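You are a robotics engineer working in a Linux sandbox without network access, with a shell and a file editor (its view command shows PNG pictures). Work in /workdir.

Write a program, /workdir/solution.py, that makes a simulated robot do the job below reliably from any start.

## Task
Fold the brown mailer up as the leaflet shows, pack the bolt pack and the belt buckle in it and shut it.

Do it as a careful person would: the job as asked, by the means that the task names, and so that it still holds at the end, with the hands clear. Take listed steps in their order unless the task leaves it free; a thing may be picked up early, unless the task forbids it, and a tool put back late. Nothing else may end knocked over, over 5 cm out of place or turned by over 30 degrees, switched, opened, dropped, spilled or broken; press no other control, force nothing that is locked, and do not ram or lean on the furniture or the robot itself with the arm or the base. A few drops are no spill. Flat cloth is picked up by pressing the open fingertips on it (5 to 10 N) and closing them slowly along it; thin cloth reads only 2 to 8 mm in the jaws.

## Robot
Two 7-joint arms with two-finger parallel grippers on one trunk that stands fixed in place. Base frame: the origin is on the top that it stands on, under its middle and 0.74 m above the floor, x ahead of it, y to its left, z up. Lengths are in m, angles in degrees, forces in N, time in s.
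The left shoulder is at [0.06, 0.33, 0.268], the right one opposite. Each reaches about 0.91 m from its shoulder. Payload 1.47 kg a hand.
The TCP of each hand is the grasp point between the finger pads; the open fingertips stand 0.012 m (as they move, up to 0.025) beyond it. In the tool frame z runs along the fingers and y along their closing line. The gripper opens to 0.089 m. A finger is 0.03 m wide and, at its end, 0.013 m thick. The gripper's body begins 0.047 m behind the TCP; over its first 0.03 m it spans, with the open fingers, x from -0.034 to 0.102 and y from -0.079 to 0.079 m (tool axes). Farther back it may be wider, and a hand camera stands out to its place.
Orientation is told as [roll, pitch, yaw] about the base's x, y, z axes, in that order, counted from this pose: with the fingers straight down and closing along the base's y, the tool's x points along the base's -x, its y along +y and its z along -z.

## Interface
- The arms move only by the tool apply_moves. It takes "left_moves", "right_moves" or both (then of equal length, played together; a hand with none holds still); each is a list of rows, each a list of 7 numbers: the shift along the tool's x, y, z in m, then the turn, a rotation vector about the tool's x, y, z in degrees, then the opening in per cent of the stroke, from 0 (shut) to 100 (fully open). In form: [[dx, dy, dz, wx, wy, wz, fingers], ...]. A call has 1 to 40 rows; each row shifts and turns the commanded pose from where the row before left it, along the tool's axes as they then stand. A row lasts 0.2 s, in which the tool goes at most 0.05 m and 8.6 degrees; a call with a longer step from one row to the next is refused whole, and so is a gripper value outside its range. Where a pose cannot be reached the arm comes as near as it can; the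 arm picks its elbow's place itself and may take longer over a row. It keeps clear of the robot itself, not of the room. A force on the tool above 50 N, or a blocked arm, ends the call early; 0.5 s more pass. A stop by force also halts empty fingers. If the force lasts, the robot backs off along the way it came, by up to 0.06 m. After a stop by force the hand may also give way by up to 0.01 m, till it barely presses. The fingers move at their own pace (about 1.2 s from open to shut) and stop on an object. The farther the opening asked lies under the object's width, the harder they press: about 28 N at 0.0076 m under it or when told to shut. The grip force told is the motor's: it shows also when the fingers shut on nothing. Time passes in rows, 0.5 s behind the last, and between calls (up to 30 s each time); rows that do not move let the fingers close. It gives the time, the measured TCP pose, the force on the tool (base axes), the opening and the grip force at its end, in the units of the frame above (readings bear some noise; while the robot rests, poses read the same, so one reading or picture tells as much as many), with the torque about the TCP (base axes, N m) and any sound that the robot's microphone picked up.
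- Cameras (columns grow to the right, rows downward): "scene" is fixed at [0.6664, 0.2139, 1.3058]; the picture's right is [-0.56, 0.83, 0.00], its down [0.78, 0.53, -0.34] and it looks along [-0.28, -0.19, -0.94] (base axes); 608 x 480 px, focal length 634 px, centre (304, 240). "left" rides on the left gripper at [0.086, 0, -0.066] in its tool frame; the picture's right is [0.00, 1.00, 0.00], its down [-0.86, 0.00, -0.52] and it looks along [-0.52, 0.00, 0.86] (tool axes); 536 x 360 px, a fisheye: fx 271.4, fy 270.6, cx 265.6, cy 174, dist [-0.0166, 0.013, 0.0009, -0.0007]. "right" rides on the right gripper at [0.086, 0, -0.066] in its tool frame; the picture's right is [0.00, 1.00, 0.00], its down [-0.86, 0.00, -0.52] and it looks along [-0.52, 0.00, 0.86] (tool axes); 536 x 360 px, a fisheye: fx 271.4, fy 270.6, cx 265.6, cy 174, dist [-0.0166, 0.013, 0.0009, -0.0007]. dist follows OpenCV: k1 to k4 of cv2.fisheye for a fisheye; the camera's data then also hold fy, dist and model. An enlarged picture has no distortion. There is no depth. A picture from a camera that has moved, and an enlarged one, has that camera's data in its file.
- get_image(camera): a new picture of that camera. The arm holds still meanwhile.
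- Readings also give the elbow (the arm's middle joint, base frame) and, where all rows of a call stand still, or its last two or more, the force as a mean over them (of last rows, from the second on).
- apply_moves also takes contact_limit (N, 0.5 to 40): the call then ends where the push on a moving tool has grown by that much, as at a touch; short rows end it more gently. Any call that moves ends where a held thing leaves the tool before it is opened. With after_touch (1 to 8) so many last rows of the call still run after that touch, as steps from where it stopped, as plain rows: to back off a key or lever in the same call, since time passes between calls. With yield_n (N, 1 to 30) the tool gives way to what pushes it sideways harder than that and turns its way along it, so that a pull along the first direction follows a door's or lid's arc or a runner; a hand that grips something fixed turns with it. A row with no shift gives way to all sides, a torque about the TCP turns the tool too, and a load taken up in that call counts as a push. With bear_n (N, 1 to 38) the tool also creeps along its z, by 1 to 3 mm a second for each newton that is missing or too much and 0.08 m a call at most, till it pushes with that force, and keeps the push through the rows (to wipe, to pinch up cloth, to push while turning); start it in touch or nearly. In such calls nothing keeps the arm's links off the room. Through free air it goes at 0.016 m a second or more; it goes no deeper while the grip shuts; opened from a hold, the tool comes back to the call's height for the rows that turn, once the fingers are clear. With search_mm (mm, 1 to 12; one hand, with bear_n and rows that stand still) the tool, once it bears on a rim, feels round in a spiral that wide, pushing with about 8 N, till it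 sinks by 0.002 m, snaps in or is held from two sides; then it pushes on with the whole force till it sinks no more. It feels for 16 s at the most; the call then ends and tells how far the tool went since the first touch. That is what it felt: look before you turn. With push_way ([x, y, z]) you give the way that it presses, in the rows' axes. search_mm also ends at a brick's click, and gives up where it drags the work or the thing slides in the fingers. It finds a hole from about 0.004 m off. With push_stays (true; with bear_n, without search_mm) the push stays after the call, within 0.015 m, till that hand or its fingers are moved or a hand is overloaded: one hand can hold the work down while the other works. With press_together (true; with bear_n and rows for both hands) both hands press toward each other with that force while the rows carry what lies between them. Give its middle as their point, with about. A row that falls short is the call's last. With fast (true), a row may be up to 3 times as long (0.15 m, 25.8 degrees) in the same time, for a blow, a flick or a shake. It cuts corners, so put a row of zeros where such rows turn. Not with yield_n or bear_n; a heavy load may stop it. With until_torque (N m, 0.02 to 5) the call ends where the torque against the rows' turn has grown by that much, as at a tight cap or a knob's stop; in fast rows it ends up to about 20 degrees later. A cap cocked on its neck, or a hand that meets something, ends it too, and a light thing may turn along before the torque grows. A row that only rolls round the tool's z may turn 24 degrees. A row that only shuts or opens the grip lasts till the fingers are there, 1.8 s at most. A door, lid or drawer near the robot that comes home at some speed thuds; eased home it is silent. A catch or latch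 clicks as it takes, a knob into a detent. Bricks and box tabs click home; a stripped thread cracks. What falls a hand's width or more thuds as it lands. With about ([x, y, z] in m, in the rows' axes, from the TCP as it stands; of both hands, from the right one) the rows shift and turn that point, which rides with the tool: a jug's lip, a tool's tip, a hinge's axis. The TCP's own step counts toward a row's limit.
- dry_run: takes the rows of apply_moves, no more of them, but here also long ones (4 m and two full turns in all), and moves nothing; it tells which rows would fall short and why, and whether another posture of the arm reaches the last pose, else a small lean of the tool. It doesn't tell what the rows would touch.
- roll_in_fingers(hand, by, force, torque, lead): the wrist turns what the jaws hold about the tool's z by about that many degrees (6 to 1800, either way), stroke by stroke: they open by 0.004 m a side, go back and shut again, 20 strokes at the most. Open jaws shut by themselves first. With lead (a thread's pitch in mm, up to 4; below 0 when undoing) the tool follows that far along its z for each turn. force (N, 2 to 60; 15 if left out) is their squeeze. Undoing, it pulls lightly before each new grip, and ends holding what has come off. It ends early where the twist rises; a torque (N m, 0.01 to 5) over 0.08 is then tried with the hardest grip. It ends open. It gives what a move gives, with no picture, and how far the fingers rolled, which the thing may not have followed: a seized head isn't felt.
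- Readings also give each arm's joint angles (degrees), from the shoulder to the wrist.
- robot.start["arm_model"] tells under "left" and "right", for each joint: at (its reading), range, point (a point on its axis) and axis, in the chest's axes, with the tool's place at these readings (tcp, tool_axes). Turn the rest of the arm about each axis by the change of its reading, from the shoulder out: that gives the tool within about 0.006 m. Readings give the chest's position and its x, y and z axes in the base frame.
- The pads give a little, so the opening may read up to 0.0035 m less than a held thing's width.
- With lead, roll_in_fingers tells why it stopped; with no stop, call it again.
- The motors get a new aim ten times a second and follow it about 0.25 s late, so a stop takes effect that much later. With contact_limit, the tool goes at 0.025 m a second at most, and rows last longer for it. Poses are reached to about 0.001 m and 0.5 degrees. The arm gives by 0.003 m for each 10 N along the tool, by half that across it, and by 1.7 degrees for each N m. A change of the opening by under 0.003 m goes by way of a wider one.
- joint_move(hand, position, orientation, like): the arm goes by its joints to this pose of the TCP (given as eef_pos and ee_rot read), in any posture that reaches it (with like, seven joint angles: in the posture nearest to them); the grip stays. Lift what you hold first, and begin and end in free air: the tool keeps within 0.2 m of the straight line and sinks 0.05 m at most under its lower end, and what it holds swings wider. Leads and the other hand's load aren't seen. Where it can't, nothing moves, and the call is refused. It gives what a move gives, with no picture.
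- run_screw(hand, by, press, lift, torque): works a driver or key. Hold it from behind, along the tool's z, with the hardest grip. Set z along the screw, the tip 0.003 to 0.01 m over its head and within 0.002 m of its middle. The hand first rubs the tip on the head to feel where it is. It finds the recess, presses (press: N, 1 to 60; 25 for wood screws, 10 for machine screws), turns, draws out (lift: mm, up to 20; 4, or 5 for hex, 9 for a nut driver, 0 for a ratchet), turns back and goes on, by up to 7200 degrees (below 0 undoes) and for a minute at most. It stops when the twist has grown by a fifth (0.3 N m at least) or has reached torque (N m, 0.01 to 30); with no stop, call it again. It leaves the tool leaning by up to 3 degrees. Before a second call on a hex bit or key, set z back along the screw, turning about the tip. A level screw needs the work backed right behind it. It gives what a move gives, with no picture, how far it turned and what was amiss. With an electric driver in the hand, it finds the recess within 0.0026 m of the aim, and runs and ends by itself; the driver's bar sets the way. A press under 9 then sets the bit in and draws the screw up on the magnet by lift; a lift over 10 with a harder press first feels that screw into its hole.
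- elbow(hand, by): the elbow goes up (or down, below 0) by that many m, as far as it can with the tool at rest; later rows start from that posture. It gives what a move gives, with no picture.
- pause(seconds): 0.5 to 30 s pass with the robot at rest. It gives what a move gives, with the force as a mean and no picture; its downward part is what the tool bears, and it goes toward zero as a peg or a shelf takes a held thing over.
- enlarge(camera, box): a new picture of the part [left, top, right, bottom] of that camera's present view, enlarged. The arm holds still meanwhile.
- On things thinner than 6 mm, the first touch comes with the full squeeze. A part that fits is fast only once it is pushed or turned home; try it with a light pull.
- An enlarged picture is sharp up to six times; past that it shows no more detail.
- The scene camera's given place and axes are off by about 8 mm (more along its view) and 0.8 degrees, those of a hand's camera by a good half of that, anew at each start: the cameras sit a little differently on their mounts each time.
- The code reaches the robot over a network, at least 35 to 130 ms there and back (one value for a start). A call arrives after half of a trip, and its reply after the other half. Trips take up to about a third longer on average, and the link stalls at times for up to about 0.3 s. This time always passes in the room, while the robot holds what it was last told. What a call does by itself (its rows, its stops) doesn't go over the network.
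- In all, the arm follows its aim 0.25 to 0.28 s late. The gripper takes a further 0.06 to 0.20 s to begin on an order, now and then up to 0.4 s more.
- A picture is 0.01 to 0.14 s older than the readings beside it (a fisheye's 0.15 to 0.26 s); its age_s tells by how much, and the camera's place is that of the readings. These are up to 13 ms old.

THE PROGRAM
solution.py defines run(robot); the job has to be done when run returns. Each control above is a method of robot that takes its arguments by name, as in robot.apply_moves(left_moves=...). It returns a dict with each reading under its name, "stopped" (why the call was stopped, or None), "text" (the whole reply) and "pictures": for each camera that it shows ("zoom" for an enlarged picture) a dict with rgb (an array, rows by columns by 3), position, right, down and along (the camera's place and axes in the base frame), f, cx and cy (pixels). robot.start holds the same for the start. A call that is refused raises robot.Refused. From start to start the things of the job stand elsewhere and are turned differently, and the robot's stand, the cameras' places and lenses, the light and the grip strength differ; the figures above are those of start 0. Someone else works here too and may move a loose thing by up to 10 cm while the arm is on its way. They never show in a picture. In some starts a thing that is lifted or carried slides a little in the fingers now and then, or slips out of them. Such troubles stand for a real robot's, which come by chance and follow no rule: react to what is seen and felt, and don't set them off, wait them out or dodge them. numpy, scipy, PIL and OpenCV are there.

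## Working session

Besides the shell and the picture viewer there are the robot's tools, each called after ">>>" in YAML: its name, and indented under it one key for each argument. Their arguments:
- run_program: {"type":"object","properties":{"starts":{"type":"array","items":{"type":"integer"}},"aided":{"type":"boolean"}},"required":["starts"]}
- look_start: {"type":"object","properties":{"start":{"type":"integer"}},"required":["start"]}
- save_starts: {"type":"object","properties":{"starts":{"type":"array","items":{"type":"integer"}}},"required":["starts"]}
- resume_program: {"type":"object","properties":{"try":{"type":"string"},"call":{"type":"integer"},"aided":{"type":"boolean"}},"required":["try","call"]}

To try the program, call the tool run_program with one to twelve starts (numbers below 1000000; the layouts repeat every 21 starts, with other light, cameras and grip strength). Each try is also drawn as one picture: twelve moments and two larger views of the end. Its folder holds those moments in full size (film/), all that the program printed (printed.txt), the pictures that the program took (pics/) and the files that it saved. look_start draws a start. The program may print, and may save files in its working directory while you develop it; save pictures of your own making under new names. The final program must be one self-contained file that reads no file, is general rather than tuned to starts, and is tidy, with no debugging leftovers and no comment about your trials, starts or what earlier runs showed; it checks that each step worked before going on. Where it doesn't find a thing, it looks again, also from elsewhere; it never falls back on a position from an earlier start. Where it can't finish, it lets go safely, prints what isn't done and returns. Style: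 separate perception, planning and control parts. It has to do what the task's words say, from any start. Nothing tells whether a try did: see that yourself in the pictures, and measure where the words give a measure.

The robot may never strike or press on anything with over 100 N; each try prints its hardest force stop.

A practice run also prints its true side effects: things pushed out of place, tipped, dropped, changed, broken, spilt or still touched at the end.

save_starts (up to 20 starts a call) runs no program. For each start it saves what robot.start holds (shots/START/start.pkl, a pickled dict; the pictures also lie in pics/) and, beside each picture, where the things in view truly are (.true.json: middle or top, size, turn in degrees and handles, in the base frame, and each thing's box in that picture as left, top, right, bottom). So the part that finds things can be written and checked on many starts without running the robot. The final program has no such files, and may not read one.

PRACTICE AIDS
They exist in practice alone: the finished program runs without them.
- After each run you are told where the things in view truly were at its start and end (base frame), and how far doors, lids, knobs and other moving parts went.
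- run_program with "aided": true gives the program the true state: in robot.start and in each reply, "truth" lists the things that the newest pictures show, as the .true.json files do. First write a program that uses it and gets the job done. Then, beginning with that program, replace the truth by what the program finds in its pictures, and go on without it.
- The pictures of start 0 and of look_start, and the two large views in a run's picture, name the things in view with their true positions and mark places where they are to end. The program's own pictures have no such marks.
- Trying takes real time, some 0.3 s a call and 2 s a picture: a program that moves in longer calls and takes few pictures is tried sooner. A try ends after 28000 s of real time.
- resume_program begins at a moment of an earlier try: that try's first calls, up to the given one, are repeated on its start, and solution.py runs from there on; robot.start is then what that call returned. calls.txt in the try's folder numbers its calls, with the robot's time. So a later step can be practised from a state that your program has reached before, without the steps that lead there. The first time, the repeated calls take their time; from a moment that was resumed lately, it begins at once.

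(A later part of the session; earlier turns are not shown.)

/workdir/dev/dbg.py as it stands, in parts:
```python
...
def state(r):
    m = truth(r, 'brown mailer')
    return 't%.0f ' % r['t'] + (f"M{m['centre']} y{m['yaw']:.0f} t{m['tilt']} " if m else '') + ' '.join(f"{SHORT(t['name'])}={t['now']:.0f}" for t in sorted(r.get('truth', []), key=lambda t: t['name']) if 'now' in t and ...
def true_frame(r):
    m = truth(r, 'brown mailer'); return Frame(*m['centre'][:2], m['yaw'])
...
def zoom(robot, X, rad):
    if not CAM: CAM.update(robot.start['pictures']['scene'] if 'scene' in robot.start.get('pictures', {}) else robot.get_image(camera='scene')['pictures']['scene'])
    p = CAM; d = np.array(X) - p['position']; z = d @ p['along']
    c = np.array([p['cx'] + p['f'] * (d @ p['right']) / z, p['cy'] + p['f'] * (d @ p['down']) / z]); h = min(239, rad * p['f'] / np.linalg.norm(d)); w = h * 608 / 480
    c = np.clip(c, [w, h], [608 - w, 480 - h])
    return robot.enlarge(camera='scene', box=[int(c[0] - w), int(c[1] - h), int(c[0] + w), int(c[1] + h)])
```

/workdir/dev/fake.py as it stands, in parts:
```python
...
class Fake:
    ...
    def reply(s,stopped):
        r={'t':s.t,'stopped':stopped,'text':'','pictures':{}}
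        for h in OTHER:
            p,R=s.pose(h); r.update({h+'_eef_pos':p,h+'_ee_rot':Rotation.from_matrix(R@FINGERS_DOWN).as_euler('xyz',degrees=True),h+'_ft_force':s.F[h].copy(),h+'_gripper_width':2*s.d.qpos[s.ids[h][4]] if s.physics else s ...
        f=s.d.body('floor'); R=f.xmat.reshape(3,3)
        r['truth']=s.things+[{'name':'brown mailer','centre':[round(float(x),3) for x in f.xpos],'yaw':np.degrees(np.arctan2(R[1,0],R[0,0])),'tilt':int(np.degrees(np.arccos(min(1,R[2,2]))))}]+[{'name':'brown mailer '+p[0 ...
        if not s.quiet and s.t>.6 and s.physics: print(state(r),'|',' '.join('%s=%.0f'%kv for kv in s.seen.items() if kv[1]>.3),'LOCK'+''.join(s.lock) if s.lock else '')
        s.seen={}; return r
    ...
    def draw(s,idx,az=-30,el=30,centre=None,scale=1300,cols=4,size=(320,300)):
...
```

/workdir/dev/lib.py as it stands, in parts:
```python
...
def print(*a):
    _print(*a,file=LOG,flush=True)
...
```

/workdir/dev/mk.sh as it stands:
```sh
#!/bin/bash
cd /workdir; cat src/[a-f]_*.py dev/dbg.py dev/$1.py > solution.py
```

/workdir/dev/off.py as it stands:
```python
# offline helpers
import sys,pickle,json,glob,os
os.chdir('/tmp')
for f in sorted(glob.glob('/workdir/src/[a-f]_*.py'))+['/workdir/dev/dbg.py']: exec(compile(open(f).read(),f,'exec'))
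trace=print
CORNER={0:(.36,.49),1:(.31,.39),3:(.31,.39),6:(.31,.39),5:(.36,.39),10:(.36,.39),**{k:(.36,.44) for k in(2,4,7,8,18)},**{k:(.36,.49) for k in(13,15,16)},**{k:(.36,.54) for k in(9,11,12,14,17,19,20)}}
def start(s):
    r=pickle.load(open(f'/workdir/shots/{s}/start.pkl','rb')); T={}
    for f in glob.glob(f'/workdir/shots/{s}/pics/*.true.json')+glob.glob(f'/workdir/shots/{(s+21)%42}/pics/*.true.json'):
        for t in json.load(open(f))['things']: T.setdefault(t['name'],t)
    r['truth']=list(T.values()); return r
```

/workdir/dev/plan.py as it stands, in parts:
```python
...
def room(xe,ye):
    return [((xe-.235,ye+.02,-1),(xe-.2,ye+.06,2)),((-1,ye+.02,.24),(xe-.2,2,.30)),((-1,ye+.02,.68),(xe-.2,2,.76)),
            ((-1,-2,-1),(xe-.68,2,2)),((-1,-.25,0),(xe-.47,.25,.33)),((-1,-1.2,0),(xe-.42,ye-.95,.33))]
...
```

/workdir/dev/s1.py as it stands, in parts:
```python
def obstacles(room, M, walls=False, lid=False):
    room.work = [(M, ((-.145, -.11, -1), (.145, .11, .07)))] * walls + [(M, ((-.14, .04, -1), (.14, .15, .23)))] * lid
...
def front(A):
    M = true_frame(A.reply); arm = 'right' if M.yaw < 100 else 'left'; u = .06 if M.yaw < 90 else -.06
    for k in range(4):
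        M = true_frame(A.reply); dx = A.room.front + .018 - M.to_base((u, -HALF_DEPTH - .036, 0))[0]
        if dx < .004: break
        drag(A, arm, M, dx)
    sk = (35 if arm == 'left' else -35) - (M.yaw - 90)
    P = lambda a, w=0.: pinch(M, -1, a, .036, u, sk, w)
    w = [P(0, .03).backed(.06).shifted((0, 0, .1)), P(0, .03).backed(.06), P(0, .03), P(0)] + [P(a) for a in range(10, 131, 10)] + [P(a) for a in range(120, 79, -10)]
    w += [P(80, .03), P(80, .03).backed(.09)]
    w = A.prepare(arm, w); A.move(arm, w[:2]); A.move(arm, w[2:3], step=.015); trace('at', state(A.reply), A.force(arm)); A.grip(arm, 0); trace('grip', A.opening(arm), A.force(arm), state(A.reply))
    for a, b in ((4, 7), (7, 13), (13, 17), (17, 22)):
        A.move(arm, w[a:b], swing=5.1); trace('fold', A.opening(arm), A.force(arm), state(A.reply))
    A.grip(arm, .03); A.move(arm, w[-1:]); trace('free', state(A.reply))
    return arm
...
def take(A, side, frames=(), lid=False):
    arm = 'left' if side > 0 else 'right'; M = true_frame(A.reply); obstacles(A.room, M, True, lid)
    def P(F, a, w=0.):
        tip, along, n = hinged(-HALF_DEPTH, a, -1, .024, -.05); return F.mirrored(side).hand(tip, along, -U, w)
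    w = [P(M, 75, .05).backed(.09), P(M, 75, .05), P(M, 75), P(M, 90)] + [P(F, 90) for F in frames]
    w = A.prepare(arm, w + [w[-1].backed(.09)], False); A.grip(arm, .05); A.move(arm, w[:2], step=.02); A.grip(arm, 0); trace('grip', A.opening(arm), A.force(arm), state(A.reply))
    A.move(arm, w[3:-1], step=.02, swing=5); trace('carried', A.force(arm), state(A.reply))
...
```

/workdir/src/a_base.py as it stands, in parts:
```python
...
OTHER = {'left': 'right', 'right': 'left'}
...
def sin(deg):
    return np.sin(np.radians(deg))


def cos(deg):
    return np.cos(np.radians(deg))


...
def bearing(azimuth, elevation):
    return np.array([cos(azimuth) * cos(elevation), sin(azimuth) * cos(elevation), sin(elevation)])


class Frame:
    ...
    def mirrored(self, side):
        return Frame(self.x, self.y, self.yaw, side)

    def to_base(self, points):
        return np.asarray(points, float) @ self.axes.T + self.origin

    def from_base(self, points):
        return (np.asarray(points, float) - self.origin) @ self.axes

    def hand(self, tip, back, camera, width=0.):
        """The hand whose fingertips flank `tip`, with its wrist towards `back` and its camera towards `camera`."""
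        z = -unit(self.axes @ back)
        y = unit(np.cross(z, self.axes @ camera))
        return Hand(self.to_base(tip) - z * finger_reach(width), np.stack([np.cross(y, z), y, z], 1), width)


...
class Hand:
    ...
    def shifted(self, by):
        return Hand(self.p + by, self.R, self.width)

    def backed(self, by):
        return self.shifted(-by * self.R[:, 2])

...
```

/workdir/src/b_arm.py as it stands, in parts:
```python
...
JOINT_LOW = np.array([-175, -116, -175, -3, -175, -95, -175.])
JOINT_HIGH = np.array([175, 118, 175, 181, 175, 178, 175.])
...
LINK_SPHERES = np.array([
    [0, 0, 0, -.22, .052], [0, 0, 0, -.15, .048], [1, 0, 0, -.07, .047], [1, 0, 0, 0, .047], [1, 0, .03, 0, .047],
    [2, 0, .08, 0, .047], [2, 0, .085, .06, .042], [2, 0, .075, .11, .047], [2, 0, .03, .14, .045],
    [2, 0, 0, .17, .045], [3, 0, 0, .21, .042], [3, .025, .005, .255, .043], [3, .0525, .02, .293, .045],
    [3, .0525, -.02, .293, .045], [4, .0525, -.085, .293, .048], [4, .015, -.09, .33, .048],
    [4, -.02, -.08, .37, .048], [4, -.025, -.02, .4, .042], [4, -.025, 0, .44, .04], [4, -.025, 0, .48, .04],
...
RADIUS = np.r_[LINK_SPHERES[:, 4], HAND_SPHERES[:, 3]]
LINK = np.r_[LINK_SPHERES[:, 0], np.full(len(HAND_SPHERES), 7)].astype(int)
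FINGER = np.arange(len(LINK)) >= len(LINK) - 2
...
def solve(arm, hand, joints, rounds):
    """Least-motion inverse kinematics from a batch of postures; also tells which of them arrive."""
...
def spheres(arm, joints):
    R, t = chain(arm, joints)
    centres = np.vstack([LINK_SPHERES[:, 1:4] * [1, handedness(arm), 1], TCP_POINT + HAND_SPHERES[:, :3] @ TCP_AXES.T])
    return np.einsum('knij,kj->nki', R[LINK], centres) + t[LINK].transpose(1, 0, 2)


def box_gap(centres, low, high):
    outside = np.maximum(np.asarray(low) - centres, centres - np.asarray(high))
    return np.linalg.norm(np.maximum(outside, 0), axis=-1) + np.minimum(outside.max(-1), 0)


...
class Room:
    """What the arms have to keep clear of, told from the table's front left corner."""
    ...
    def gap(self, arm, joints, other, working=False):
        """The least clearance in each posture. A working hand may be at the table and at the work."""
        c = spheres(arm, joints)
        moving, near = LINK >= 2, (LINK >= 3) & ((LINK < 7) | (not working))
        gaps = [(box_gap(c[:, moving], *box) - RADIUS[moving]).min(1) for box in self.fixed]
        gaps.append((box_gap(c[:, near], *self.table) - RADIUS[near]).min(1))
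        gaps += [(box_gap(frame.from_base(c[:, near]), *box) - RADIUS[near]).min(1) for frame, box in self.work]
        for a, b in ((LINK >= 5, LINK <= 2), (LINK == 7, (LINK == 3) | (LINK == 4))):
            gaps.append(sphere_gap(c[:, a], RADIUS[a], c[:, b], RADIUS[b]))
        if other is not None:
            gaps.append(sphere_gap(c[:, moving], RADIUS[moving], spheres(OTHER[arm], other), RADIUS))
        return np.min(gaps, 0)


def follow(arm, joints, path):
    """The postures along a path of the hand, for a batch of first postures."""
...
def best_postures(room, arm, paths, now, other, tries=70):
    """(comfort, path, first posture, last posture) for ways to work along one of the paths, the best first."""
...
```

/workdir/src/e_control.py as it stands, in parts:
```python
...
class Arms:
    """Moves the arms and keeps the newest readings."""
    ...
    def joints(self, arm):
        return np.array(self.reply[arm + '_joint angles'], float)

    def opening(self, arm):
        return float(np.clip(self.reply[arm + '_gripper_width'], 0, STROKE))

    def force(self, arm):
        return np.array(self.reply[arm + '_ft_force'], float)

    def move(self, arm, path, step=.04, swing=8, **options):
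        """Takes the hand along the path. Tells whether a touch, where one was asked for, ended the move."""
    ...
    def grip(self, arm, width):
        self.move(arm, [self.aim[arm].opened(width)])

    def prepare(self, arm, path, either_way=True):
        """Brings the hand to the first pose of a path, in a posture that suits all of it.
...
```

```bash
cd /workdir && cut -c1-150 runs/019_start14/log.txt; ls runs/019_start14 runs/019_start14/pics | tail -12; tail -3 runs/019_start14/calls.txt | cut -c1-200
```

```text
prepare left [-81. -41.  60. 126.  35.  80. 145.] 0.040 1
prepare right [ 46.  -1.  20. 135.   0.  46. -96.] 0.040 1
press [0.2356 0.0566 0.0139] [-1.2 -0.2  4.4]
drag 0.05500544248963379 [-3.5 -0.5  7.5] t9 M[0.25, 0.06, 0.002] y71 t0 
prepare right [ 41.   2.  21. 132.  -1.  46. -99.] 0.040 1
press [0.2716 0.0534 0.0139] [-0.4  0.2  2.6]
drag 0.020005442489633762 [-0.2  0.2  1.6] t16 M[0.259, 0.06, 0.001] y71 t0 
prepare right [  38.    2.   23.  131.   -1.   46. -100.] 0.040 1
press [0.2785 0.0545 0.0138] [-2.4 -1.1  4.7]
drag 0.012005442489633755 [-1.9  0.7  3.3] t22 M[0.265, 0.06, 0.002] y71 t0 
prepare right [  35.    3.   25.  131.   -2.   47. -100.] 0.040 1
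press [0.285  0.0544 0.0138] [0.7 0.1 4.1]
drag 0.00600544248963375 [-1.8  0.   6.3] t29 M[0.269, 0.06, 0.002] y72 t0 
prepare right [-15.  83.  59.  74.  16.  92. -28.] 0.023 2
at t38 M[0.269, 0.06, 0.002] y72 t0  [ 9.  -5.6 -0.7]
grip 0.0031 [10.1 -3.  -0.3] t40 M[0.269, 0.06, 0.002] y72 t0 
fold 0.0035 [0.2 0.2 3.1] t41 M[0.261, 0.063, 0.002] y72 t0 fw=27
fold 0.0035 [-2.1  2.3  6.7] t44 M[0.265, 0.065, 0.002] y72 t0 fw=88
fold 0.0032 [0.4 1.  4.5] t46 M[0.269, 0.062, 0.002] y70 t0 fw=130
fold 0.0028 [ 0.4 -1.4  9.1] t49 M[0.267, 0.063, 0.002] y71 t0 fw=80
free t52 M[0.264, 0.062, 0.002] y71 t0 fw=65
prepare right [-40. -20.  31. 126.  11.  71. -14.] 0.040 1
prepare left [-19.  33.  75. 117. -24.  68. -40.] 0.040 1
grip 0.0029 [0.  0.  3.4] t64 M[0.262, 0.062, 0.002] y71 t0 fw=74
carried [-0.1 -0.3  0.4] t70 M[0.28, -0.02, 0.002] y-55 t0 fw=90
left t74 M[0.28, -0.021, 0.002] y-55 t0 fw=65
prepare left [  1.   4.  69. 130. -28.  57. 122.] 0.040 3
pin [-5.6  4.6 17.9]
prepare right [-23.  70.  43.  77.  36.  92. -36.] 0.009 1
at t92 M[0.281, -0.022, 0.002] y-55 t0 fw=65 [-0.2  0.3  0. ]
grip 0.0028 [ 1.  -0.1  0.9] t94 M[0.281, -0.022, 0.002] y-55 t0 fw=65
fold 0.0028 [ 3.8  1.3 -0.6] [-2.9  2.5 14.9] t94 M[0.281, -0.022, 0.002] y-55 t0 bw=8 fw=65 l=2
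fold 0.0028 [ 3.3  0.2 -3.6] [-3.4  3.4 16.2] t96 M[0.281, -0.022, 0.002] y-55 t0 bw=27 fw=65 l=4
fold 0.0028 [ 4.  -0.9 -0.7] [-3.4  2.1 15. ] t98 M[0.281, -0.022, 0.002] y-55 t0 bw=78 fw=65 l=2
fold 0.0028 [-0.2  0.   3. ] [ 0.  -0.1  0. ] t103 M[0.269, -0.027, 0.002] y-56 t0 bw=87 l=13
fold 0.0028 [-1.1 -0.3  2.1] [ 0.9  0.  -0.2] t105 M[0.278, -0.021, 0.002] y-54 t0 fw=64 l=3 rlw=1
fold 0.0028 [-0.7 -0.2  1.6] [ 0.4 -1.2 -0.7] t109 M[0.279, -0.021, 0.002] y-55 t0 bw=72 l=1
free t111 M[0.279, -0.021, 0.002] y-56 t0 l=1
prepare left [  16.  -11.   63.  139.   -5.   52. -155.] 0.031 3
grip 0.0028 [0.1 1.1 0.7] t124 M[0.28, -0.021, 0.002] y-56 t0 bw=62 fw=75
carried [-0.6 -0.3  0.9] t126 M[0.28, -0.021, 0.003] y-55 t2 bw=59 fw=88
prepare right [ -88.   43.   75.  138.    4.   73. -128.] 0.040 1
ear [-0.6  0.8 -0.8] t135 M[0.28, -0.021, 0.003] y-55 t2 bw=59 fw=88
ear [-0.7 -0.1 -0.2] t136 M[0.281, -0.02, 0.003] y-55 t2 bw=59 fw=88 rfe=13
ear [-0.2 -1.5  0.3] t137 M[0.28, -0.02, 0.003] y-55 t2 bw=59 fw=88 rfe=72
ear [-1.1 -0.9 -0.1] t138 M[0.28, -0.02, 0.003] y-55 t2 bw=59 fw=88 rfe=106
ear [ 0.5  0.4 -0.4] t139 M[0.28, -0.021, 0.003] y-55 t2 bw=59 fw=88 rfe=134
ear [-0.3  0.6 -0.1] t142 M[0.28, -0.021, 0.003] y-55 t2 bw=59 fw=88 rfe=68
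ear [ 0.1 -0.6  0.9] t146 M[0.28, -0.021, 0.003] y-55 t2 bw=59 fw=88 rfe=68
ear [1.9 0.3 0. ] t148 M[0.279, -0.022, 0.003] y-56 t1 bw=84 fw=89 rbe=13 rfe=68
ear [1.4 0.3 0.4] t149 M[0.28, -0.021, 0.003] y-55 t1 bw=93 fw=89 rbe=68 rfe=68
ear [ 1.  -0.9 -0.3] t150 M[0.28, -0.02, 0.003] y-55 t1 bw=80 fw=88 rbe=105 rfe=68
ear [-0.5 -1.   1. ] t151 M[0.28, -0.02, 0.003] y-55 t2 bw=62 fw=88 rbe=131 rfe=68
ear [-0.1 -0.4  0.4] t153 M[0.28, -0.021, 0.003] y-55 t2 bw=59 fw=88 rbe=66 rfe=68
ear [-0.1  0.5  0.3] t160 M[0.28, -0.021, 0.003] y-55 t1 bw=92 fw=88 l=2 rbe=66 rfe=68 rlw=3
ear [-0.1 -0.2  0. ] t163 M[0.28, -0.021, 0.003] y-55 t2 bw=63 fw=88 l=1 rbe=66 rfe=68 rlw=2
printed.txt
solution.py

runs/019_start14/pics:
000_left.json
000_left.png
000_right.json
000_right.png
000_scene.json
000_scene.png
114_zoom.json
114_zoom.png
88 159.6 s apply_moves
89 162.8 s apply_moves
90 162.8 s enlarge
```

View /workdir/runs/019_start14/film.png

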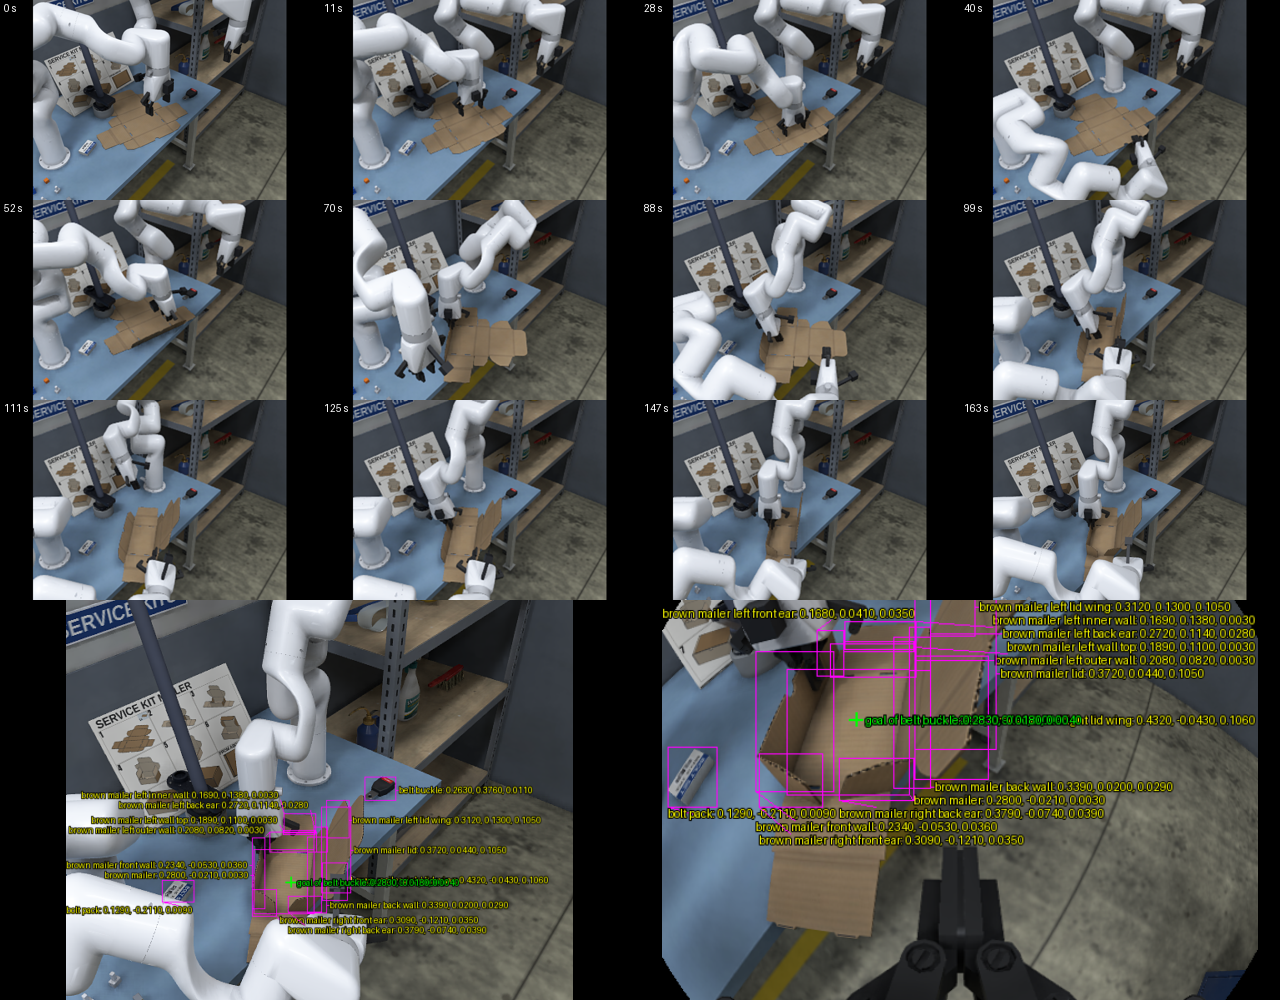

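```bash
cd /workdir
cat dev/s1.py | sed '/^def run/,$d' > dev/s2.py; cat >> dev/s2.py <<'E'
def flap(A, side=1):
    M = true_frame(A.reply).mirrored(side); obstacles(A.room, M, True, True); arm = 'right' if side > 0 else 'left'
    def H(u, z, e, w=.05, v=-.015):
        tip = np.array([u, v, z]) - w / 2 * np.array([-sin(e), 0, cos(e)]); return M.hand(tip, bearing(0, e), -V, w)
    arc = lambda a: H(.0933 + .105 * cos(a) + .009 * sin(a), .0015 + .105 * sin(a) - .009 * cos(a), a * .45)
    parts = [[H(.26, .1, 0), H(.26, -.02, 0), H(.2, -.02, 0)], [arc(0), arc(15), arc(30)], [arc(45), arc(60)], [arc(75), arc(90)],
             [H(.088, .105, 48)], [H(.074, .098, 56)], [H(.061, .086, 66)], [H(.053, .068, 76)], [H(.054, .05, 84)], [H(.06, .035, 90)], [H(.07, .028, 90, .03)], [H(.09, .025, 90, 0)], [H(.075, .025, 90, .03)], [H(.075, .1, 90, .03)]]
    A.prepare(arm, sum(parts, []), False); A.grip(arm, .05)
    for w in parts:
        A.move(arm, w, step=.012, swing=5); trace('flap', np.round(A.force(arm), 1), '%.4f' % A.opening(arm), state(A.reply), A.reply['text'][-200:] if 'click' in A.reply['text'] else '')
        if hasattr(A.robot, 'enlarge') and w is not parts[0]: A.robot.get_image(camera=OTHER[arm]); zoom(A.robot, M.to_base((.09, 0, .06)), .1)
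def run(robot, corner=(.36, .54)):
    A = Arms(robot, Room(*corner)); flap(A)
E
cat > dev/t2.py <<'E'
exec(open('/workdir/dev/off.py').read()); exec(open('/workdir/dev/fake.py').read()); exec(open('/workdir/dev/s2.py').read())
F=Fake(14,pose=(.28,-.02,-55),ang={'fw':130,'bw':128,'rfe':134,'rbe':131},joints={'left':[-81,-41,60,126,35,80,145],'right':[-72,89,130,119,-67,124,54]})
trace=lambda *a:print(*a) if a[0]=='prepare' else None
try: A=Arms(F,Room(*F.C)); take(A,1,lid=True); flap(A)
finally: n=len(F.film); F.draw(list(range(n-12,n)),scale=1200,az=-55-100,el=25,centre=(.33,-.09,.06))
E
time python dev/t2.py 2>&1 | sed 's/[lr]\.[fpad]*[+-]1:fw=[0-9]* *//g' | cut -c1-190 | tail -17
```

```text
prepare left [  15.  -11.   63.  139.   -6.   52. -154.] 0.031 2
t8 M[0.28, -0.02, 0.002] y-55 t0 bw=59 fw=64 rbe=65 rfe=67 |  
t10 M[0.28, -0.02, 0.002] y-55 t0 bw=59 fw=64 rbe=65 rfe=67 |  
t11 M[0.28, -0.02, 0.002] y-55 t0 bw=58 fw=75 rbe=65 rfe=67 | 
t12 M[0.28, -0.02, 0.003] y-55 t1 bw=59 fw=89 rbe=65 rfe=67 | 
prepare right [-45.  61.  34.  98.  25. 101. 127.] 0.005 2
t16 M[0.28, -0.02, 0.003] y-55 t1 bw=59 fw=89 rbe=65 rfe=67 | 
t19 M[0.28, -0.02, 0.003] y-55 t1 bw=59 fw=89 rbe=65 rfe=67 | r.cam:t=34 
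Traceback (most recent call last):
  File "/workdir/dev/t2.py", line 4, in <module>
    try: A=Arms(F,Room(*F.C)); take(A,1,lid=True); flap(A)
                                                   ~~~~^^^
  File "<string>", line 74, in flap
  File "/workdir/src/e_control.py", line 46, in move
    raise Trouble(f'the {arm} arm did not get through: {stopped or "it fell short"}')
Trouble: the right arm did not get through: it fell short
real	0m4.611s
user	0m4.021s
sys	0m0.183s
```

View /workdir/pics/a.png

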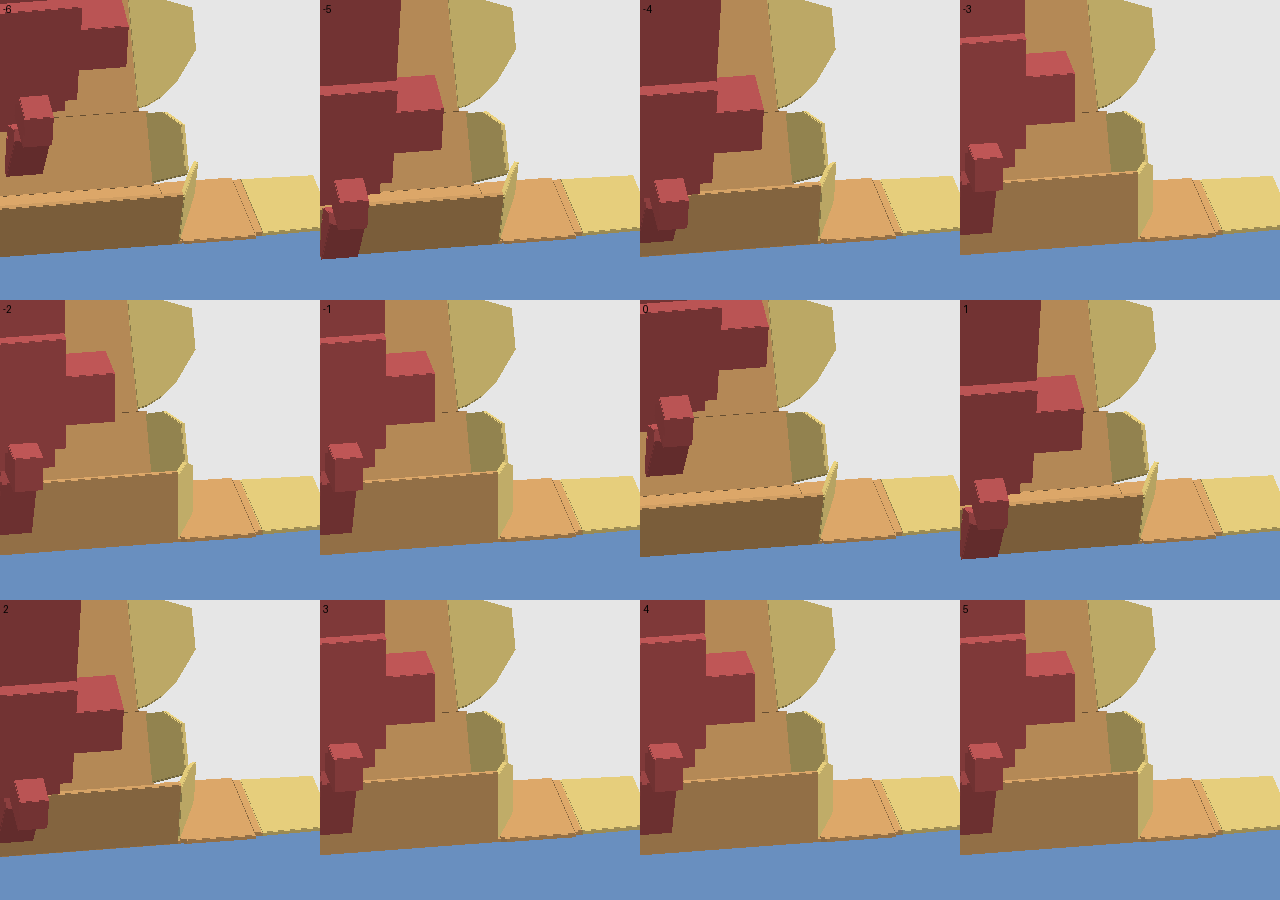

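```bash
cd /workdir && python - <<'E'
p='dev/s2.py'; s=open(p).read()
s=s.replace("def H(u, z, e, w=.05, v=-.015):","def H(u, z, e, w=.05, v=-.015, az=0):").replace("bearing(0, e), -V, w)","bearing(az, e), bearing(az - 90, 0), w)")
s=s.replace(".009 * cos(a), a * .45)",".009 * cos(a), a * .45, az=max(0, 25 - a * .45), v=-.015 + .015 * max(0, 1 - a / 60))").replace("[H(.26, .1, 0), H(.26, -.02, 0), H(.2, -.02, 0)]","[H(.26, .1, 0, az=25, v=0), H(.26, -.015, 0, az=25, v=0), H(.2, -.015, 0, az=25, v=0)]")
open(p,'w').write(s)
p='src/b_arm.py'; s=open(p).read()
s=s.replace("""        gaps += [(box_gap(frame""","""        body = (LINK == 7) & ~FINGER
        gaps.append((box_gap(c[:, body], (-1, -2, -.04), (self.front, self.end, -.008)) - RADIUS[body]).min(1))
        gaps += [(box_gap(frame""")
open(p,'w').write(s)
E
time python dev/t2.py 2>&1 | sed 's/[lr]\.[fpad]*[+-]1:fw=[0-9]* *//g' | cut -c1-190 | tail -17
```

```text
t12 M[0.28, -0.02, 0.003] y-55 t1 bw=59 fw=89 rbe=65 rfe=67 | 
prepare right [-27.  74.  34.  68.  14. 123. 130.] 0.005 1
t15 M[0.28, -0.02, 0.003] y-55 t1 bw=59 fw=89 rbe=65 rfe=67 | 
t19 M[0.28, -0.02, 0.003] y-55 t1 bw=58 fw=89 rbe=65 rfe=67 riw=1 row=2 rwt=1 | r.f+1:riw=0 
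t21 M[0.281, -0.021, 0.005] y-55 t1 bw=60 fw=88 low=2 rbe=65 rfe=67 riw=5 row=10 rwt=35 | r.f+1:riw=6 
t23 M[0.28, -0.02, 0.004] y-55 t1 bw=59 fw=89 low=1 rbe=65 rfe=67 riw=2 row=5 rwt=51 | r.f+1:riw=4 r.pad+1:riw=1 r.pad-1:riw=1 
t24 M[0.28, -0.02, 0.005] y-55 t1 bw=60 fw=89 low=2 rbe=65 rfe=68 riw=5 row=9 rwt=99 | r.pad-1:riw=4 
t25 M[0.28, -0.02, 0.005] y-55 t1 bw=59 fw=89 low=1 rbe=65 rfe=68 riw=5 row=8 rwt=106 | r.pad-1:riw=3 
t26 M[0.28, -0.02, 0.004] y-55 t1 bw=59 fw=89 low=1 rbe=65 rfe=68 riw=5 row=7 rwt=114 | r.pad-1:riw=3 
t27 M[0.28, -0.02, 0.004] y-55 t1 bw=59 fw=89 low=1 rbe=69 rfe=67 riw=5 row=6 rwt=121 | r.pad-1:riw=1 r.f-1:riw=1 
t28 M[0.28, -0.02, 0.003] y-55 t1 bw=59 fw=89 rbe=68 rfe=74 row=2 rwt=62 | r.f-1:riw=3 r.pad-1:rfe=2 
t29 M[0.28, -0.02, 0.003] y-55 t1 bw=59 fw=89 rbe=66 rfe=76 row=1 rwt=62 | r.pad-1:rfe=1 
t30 M[0.28, -0.02, 0.003] y-55 t1 bw=58 fw=89 rbe=65 rfe=69 row=1 rwt=62 | r.pad-1:rfe=0 
t30 M[0.28, -0.02, 0.003] y-55 t1 bw=59 fw=89 rbe=65 rfe=80 row=2 rwt=62 | r.pad-1:rfe=1 
t31 M[0.28, -0.02, 0.003] y-55 t1 bw=59 fw=89 rbe=65 rfe=90 row=2 rwt=62 | r.pad-1:rfe=7 r.pad+1:rfe=8 
t32 M[0.28, -0.02, 0.003] y-55 t1 bw=58 fw=89 rbe=65 rfe=75 row=2 rwt=62 | r.pad+1:rfe=8 r.pad-1:rfe=7 
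t34 M[0.28, -0.02, 0.003] y-55 t1 bw=59 fw=89 rbe=65 rfe=68 row=1 rwt=62 | r.pad-1:rfe=0 
real	0m6.478s
user	0m6.607s
sys	0m0.080s
```

View /workdir/pics/a.png

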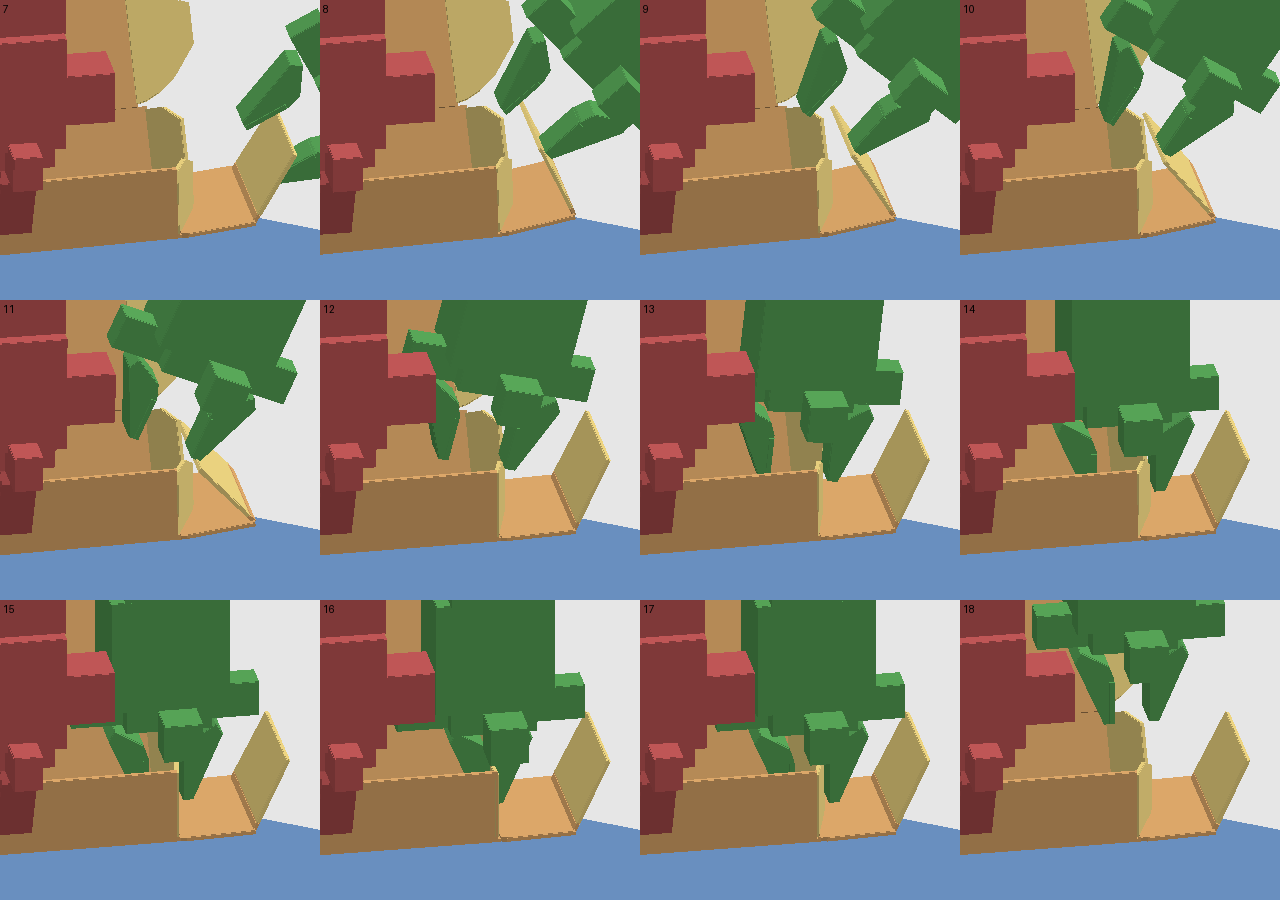

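```bash
cd /workdir && python - <<'E'
p='dev/s2.py'; s=open(p).read()
a=s.index('def flap(A'); b=s.index('    A.prepare(arm, sum(parts, []), False); A.grip(arm, .05)')
s=s[:a]+'''def flap(A, side=1):
    M = true_frame(A.reply).mirrored(side); obstacles(A.room, M, True, True); arm = 'right' if side > 0 else 'left'
    D = lambda a: bearing(0, a)
    def P(a, f, w=0., sk=20):
        tip = np.array([.0933, 0, .0015]) + .0629 * D(a) + .0068 * D(a + .75 * f) + .033 * D(a + f)
        return M.hand(tip, D(a + f) * cos(sk) + V * sin(sk), D(a + f) * sin(sk) - V * cos(sk), w)
    def H(u, z, e, w=.05, v=-.015):
        tip = np.array([u, v, z]) - w / 2 * np.array([-sin(e), 0, cos(e)]); return M.hand(tip, bearing(0, e), -V, w)
    parts = [[P(0, 0, .03).backed(.05).shifted((0, 0, .1)), P(0, 0, .03).backed(.05), P(0, 0, .03)], [P(0, 0)], [P(a, a / 9) for a in range(10, 91, 10)], [P(a, 100 - a) for a in range(80, 19, -10)],
             [P(30, 60), P(42, 40)], [P(42, 40, .04)], [P(42, 40, .04).backed(.045), H(.185, .135, 60), H(.175, .095, 45)],
             [H(.14, .095, 45), H(.11, .1, 45)], [H(.085, .098, 50)], [H(.065, .09, 60)], [H(.053, .07, 76)], [H(.054, .05, 84)], [H(.06, .035, 90)], [H(.07, .028, 90, .03)], [H(.09, .025, 90, 0)], [H(.075, .025, 90, .03)], [H(.075, .1, 90, .03)]]
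'''+s[b:].replace("A.grip(arm, .05)","A.grip(arm, .03)")
open(p,'w').write(s)
E
time python dev/t2.py 2>&1 | sed 's/[lr]\.[fpad]*[+-]1:fw=[0-9]* *//g' | cut -c1-190 | tail -19
```

```text
t11 M[0.28, -0.02, 0.002] y-55 t0 bw=58 fw=75 rbe=65 rfe=67 | 
t12 M[0.28, -0.02, 0.003] y-55 t1 bw=59 fw=89 rbe=65 rfe=67 | 
Traceback (most recent call last):
  File "/workdir/dev/t2.py", line 4, in <module>
    try: A=Arms(F,Room(*F.C)); take(A,1,lid=True); flap(A)
                                                   ~~~~^^^
  File "<string>", line 76, in flap
  File "/workdir/src/e_control.py", line 67, in prepare
    raise Trouble(f'the {arm} arm finds no way to its work')
Trouble: the right arm finds no way to its work

During handling of the above exception, another exception occurred:

Traceback (most recent call last):
  File "/workdir/dev/t2.py", line 5, in <module>
    finally: n=len(F.film); F.draw(list(range(n-12,n)),scale=1200,az=-55-100,el=25,centre=(.33,-.09,.06))
                            ~~~~~~^^^^^^^^^^^^^^^^^^^^^^^^^^^^^^^^^^^^^^^^^^^^^^^^^^^^^^^^^^^^^^^^^^^^^^^
  File "<string>", line 133, in draw
IndexError: list index out of range
real	0m1.965s
user	0m1.915s
sys	0m0.156s
```

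```bash
cd /workdir && cat >> dev/off.py <<'E'
def why(room,arm,path,now,other):
    b=best_postures(room,arm,[path],now,other)
    if not b:
        seeds=np.random.default_rng(0).uniform(JOINT_LOW,JOINT_HIGH,(100,7))
        print('unreachable at',[i for i,h in enumerate(path) if not solve(arm,h,seeds,40)[1].any()],'of',len(path)); return
    for c,p,q,_ in b[:2]:
        T=follow(arm,q,p)[0][:,0]; C=spheres(arm,T); out={}
        for i,box in enumerate(room.fixed): out['fix%d'%i]=np.where(LINK>=2,box_gap(C,*box)-RADIUS,1)
        near=(LINK>=3)&(LINK<7); out['table']=np.where(near,box_gap(C,*room.table)-RADIUS,1)
        out['handtable']=np.where((LINK==7)&~FINGER,box_gap(C,(-1,-2,-.04),(room.front,room.end,-.008))-RADIUS,1)
        for i,(f,box) in enumerate(room.work): out['work%d'%i]=np.where(near,box_gap(f.from_base(C),*box)-RADIUS,1)
        d=lambda a,ra,b,rb:(np.linalg.norm(a[:,:,None]-b[:,None],axis=-1)-ra[:,None]-rb).min(2)
        out['self']=np.where(LINK>=5,d(C,RADIUS,C[:,LINK<=2],RADIUS[LINK<=2]),1); m=(LINK==3)|(LINK==4); out['self2']=np.where(LINK==7,d(C,RADIUS,C[:,m],RADIUS[m]),1)
        if other is not None: out['other']=np.where(LINK>=2,d(C,RADIUS,spheres(OTHER[arm],other),RADIUS),1)
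        print('  why %.3f'%c,np.round(T[0]),np.round(T[-1]),'J6min %.0f J4 %.0f-%.0f lim %.0f'%(np.abs(T[:,5]).min(),T[:,3].min(),T[:,3].max(),np.minimum(T-JOINT_LOW,JOINT_HIGH-T).min()),' '.join('%s=%.3f@%d/%d:s%d'%(k,v.min(),v.min(1).argmin(),len(T),v.min(0).argmin()-len(LINK_SPHERES)) for k,v in out.items() if v.min()<.025))
_prep=Arms.prepare
def prep(s,arm,path,*a,**k):
    try: return _prep(s,arm,path,*a,**k)
    except Trouble: why(s.room,arm,path,s.joints(arm),s.joints(OTHER[arm])); raise
Arms.prepare=prep
E
sed -i 's/range(n-12,n)/range(max(0,n-12),n)/' dev/t2.py; python dev/t2.py 2>&1 | grep -E "why|unreach"
```

```text
  why -0.044 [-160.  -73.  136.   68.   61.  148.   98.] [-38. -59.  73. 146.  59.  73. 141.] J6min 65 J4 57-148 lim 9 fix4=0.012@45/46:s-19 fix6=-0.013@15/46:s-13 work1=-0.044@22/46:s-1 other=-0.030@22/46:s-10
  why -0.044 [ 20.  73. -45.  68.  61. 148.  97.] [ 141.   60. -107.  146.   60.   74.  141.] J6min 65 J4 57-148 lim 28 fix4=0.010@45/46:s-19 fix5=0.011@45/46:s-23 fix6=-0.014@15/46:s-13 work1=-0.044@22/46:s-1 other=-0.032@22/46:s-10
```

```bash
cd /workdir && python - <<'E'
p='dev/s2.py'; s=open(p).read()
a=s.index('def flap(A'); b=s.index('def run(')
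s=s[:a]+'''def play(A, arm, parts, M, width, name, look=False):
    A.prepare(arm, sum(parts, []), False); A.grip(arm, width)
    for w in parts:
        A.move(arm, w, step=.012, swing=5); trace(name, np.round(A.force(arm), 1), '%.4f' % A.opening(arm), state(A.reply), 'CLICK' if 'click' in A.reply['text'] else '')
        if look and hasattr(A.robot, 'enlarge'): A.robot.get_image(camera=arm)
def flap(A, side=1):
    M = true_frame(A.reply).mirrored(side); obstacles(A.room, M, True); arm = 'right' if side > 0 else 'left'
    D = lambda a: bearing(0, a)
    def P(a, f, w=0.):
        tip = np.array([.0933, 0, .0015]) + .0629 * D(a) + .0068 * D(a + .75 * f) + .033 * D(a + f)
        return M.hand(tip, D(a + f), V, w)
    play(A, arm, [[P(0, 0, .03).backed(.05).shifted((0, 0, .1)), P(0, 0, .03).backed(.05), P(0, 0, .03)], [P(0, 0)], [P(a, a / 16) for a in range(10, 81, 10)], [P(a, 90 - a) for a in range(70, 9, -10)],
             [P(25, 60), P(40, 40)], [P(40, 40, .04)], [P(40, 40, .04).backed(.06)]], M, .03, 'bend')
def roll(A, side=1):
    M = true_frame(A.reply).mirrored(side); obstacles(A.room, M, True); arm = 'right' if side > 0 else 'left'
    def H(u, z, e, w=.05, v=-.015):
        tip = np.array([u, v, z]) - w / 2 * np.array([-sin(e), 0, cos(e)]); return M.hand(tip, bearing(0, e), -V, w)
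    play(A, arm, [[H(.2, .15, 45), H(.18, .095, 45)], [H(.14, .095, 45), H(.11, .1, 45)], [H(.085, .098, 50)], [H(.065, .09, 60)], [H(.053, .07, 76)], [H(.054, .05, 84)], [H(.06, .035, 90)], [H(.07, .028, 90, .03)], [H(.09, .025, 90, 0)], [H(.075, .025, 90, .03)], [H(.075, .1, 90, .03)]], M, .05, 'roll', True)
'''+s[b:].replace("flap(A)","flap(A); roll(A)")
open(p,'w').write(s)
E
sed -i 's/flap(A)/flap(A); roll(A)/' dev/t2.py; time python dev/t2.py 2>&1 | sed 's/[lr]\.[fpad]*[+-]1:fw=[0-9]* *//g' | cut -c1-190 | tail -23
```

```text
t19 M[0.28, -0.02, 0.003] y-55 t1 bw=59 fw=89 rbe=65 rfe=67 | 
t20 M[0.28, -0.02, 0.003] y-55 t0 bw=56 fw=90 rbe=65 rfe=67 row=-1 | r.pad+1:riw=8 r.pad-1:riw=8 
t25 M[0.279, -0.019, 0.003] y-55 t0 bw=55 fw=89 rbe=83 rfe=89 riw=2 row=79 rwt=4 | r.pad+1:riw=21 r.pad-1:riw=20 r.f+1:riw=5 r.f-1:riw=2 
t27 M[0.279, -0.019, 0.003] y-55 t0 bw=59 fw=89 rbe=66 rfe=78 riw=52 row=14 rwt=25 | r.pad+1:riw=20 r.pad-1:riw=15 
t28 M[0.279, -0.019, 0.003] y-55 t0 bw=57 fw=89 rbe=65 rfe=85 riw=27 row=41 rwt=12 | r.pad+1:riw=17 r.pad-1:riw=14 
t29 M[0.279, -0.019, 0.003] y-55 t1 bw=59 fw=89 rbe=65 rfe=84 riw=24 row=36 rwt=9 | r.pad+1:riw=8 r.pad-1:riw=11 
t30 M[0.28, -0.019, 0.003] y-55 t1 bw=59 fw=89 rbe=65 rfe=83 riw=23 row=33 rwt=9 | 
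prepare right [ -80.   93.   98.  127.  -44.   87. -166.] 0.006 1
t34 M[0.28, -0.019, 0.003] y-55 t1 bw=60 fw=89 rbe=65 rfe=83 riw=23 row=33 rwt=9 | 
t36 M[0.279, -0.019, 0.003] y-55 t1 bw=60 fw=89 rbe=65 rfe=83 riw=23 row=33 rwt=9 | 
t38 M[0.279, -0.019, 0.003] y-55 t0 bw=59 fw=89 rbe=65 rfe=86 riw=56 row=43 rwt=26 | r.f+1:riw=1 r.pad+1:riw=1 
t39 M[0.279, -0.019, 0.003] y-55 t0 bw=57 fw=89 rbe=68 rfe=87 riw=55 row=55 rwt=30 | r.f+1:riw=1 r.pad+1:riw=1 r.f-1:riw=1 r.pad-1:riw=1 
t40 M[0.279, -0.018, 0.003] y-55 t0 bw=56 fw=90 rbe=73 rfe=88 riw=31 row=64 rwt=58 | r.f+1:riw=1 r.pad+1:riw=1 r.f-1:riw=8 r.pad-1:riw=6 
t41 M[0.278, -0.018, 0.003] y-55 t0 bw=57 fw=90 rbe=78 rfe=88 riw=46 row=68 rwt=55 | r.f-1:riw=17 r.pad-1:riw=14 r.f+1:riw=4 r.pad+1:riw=4 
Traceback (most recent call last):
  File "/workdir/dev/t2.py", line 4, in <module>
    try: A=Arms(F,Room(*F.C)); take(A,1,lid=True); flap(A); roll(A)
                                                            ~~~~^^^
  File "<string>", line 82, in roll
  File "<string>", line 68, in play
  File "/workdir/src/e_control.py", line 46, in move
    raise Trouble(f'the {arm} arm did not get through: {stopped or "it fell short"}')
Trouble: the right arm did not get through: it fell short
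real	0m8.319s
user	0m7.973s
sys	0m0.424s
```

```bash
cd /workdir && python - <<'E'
p='dev/s2.py'; s=open(p).read()
a=s.index('    play(A, arm, [[H(.2, .15, 45)'); b=s.index('def run(')
s=s[:a]+'''    play(A, arm, [[H(.21, .13, 28), H(.195, .07, 28)], [H(.16, .072, 28), H(.13, .08, 32)], [H(.1, .087, 38)], [H(.075, .086, 43)], [H(.058, .08, 47)], [H(.049, .066, 60)], [H(.052, .046, 78, .048)], [H(.062, .032, 90, .036)], [H(.072, .027, 90, .025)], [H(.09, .025, 90, 0)], [H(.075, .025, 90, .03)], [H(.075, .1, 90, .03)]], M, .06, 'roll', True)
'''+s[b:]
s=s.replace("def H(u, z, e, w=.05, v=-.015):","def H(u, z, e, w=.06, v=-.015):")
open(p,'w').write(s)
E
time python dev/t2.py 2>&1 | sed 's/[lr]\.[fpad]*[+-]1:fw=[0-9]* *//g' | cut -c1-190 | tail -15
```

```text
t30 M[0.28, -0.019, 0.003] y-55 t1 bw=59 fw=89 rbe=65 rfe=83 riw=23 row=33 rwt=9 | 
prepare right [-46.  29.  40. 121.  27.  81. 127.] 0.006 1
t34 M[0.28, -0.019, 0.003] y-55 t1 bw=60 fw=89 rbe=65 rfe=83 riw=23 row=33 rwt=9 | 
t35 M[0.28, -0.019, 0.003] y-55 t1 bw=60 fw=89 rbe=65 rfe=83 riw=23 row=33 rwt=9 | 
t37 M[0.279, -0.019, 0.003] y-55 t1 bw=57 fw=89 rbe=68 rfe=87 riw=32 row=56 rwt=15 | r.f+1:riw=1 
t38 M[0.279, -0.019, 0.003] y-55 t1 bw=54 fw=89 rbe=80 rfe=88 riw=32 row=76 rwt=16 | r.f+1:riw=2 
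t39 M[0.279, -0.019, 0.003] y-55 t1 bw=55 fw=89 rbe=91 rfe=90 riw=34 row=90 rwt=17 | r.f+1:riw=2 r.pad+1:riw=2 
t40 M[0.279, -0.019, 0.002] y-55 t0 bw=57 fw=89 rbe=92 rfe=90 riw=47 row=90 rwt=30 | r.pad+1:riw=4 
t41 M[0.279, -0.019, 0.002] y-55 t0 bw=58 fw=89 rbe=94 rfe=90 riw=49 row=90 rwt=48 | r.pad+1:riw=4 
t43 M[0.279, -0.019, 0.002] y-55 t0 bw=59 fw=90 rbe=92 rfe=90 riw=85 row=90 rwt=39 | r.pad+1:riw=6 r.pad-1:row=3 
t44 M[0.279, -0.019, 0.003] y-55 t0 bw=60 fw=90 rbe=90 rfe=90 riw=107 row=89 rwt=38 | r.pad+1:riw=5 r.pad-1:row=7 
t44 M[0.281, -0.02, 0.002] y-55 t0 bw=61 fw=90 rbe=90 rfe=90 riw=118 row=90 rwt=35 | r.pad+1:riw=12 r.pad-1:row=17 
t45 M[0.282, -0.022, 0.002] y-56 t0 bw=61 fw=90 rbe=89 rfe=90 riw=120 row=89 rwt=38 | r.pad-1:row=24 r.pad+1:riw=18 r.f+1:riw=5 
t46 M[0.281, -0.022, 0.002] y-55 t0 bw=62 fw=90 rbe=89 rfe=90 riw=115 row=89 rwt=40 | r.pad-1:row=31 r.f+1:riw=5 r.pad+1:riw=18 
t48 M[0.28, -0.02, 0.003] y-55 t0 bw=59 fw=89 rbe=67 rfe=86 riw=63 row=44 rwt=23 | r.f+1:riw=2 r.pad+1:riw=14 r.pad-1:rwt=4 r.pad-1:riw=1 
real	0m10.254s
user	0m9.852s
sys	0m0.592s
```

```bash
cd /workdir && dev/mk.sh s2
```

```text
(no output)
```

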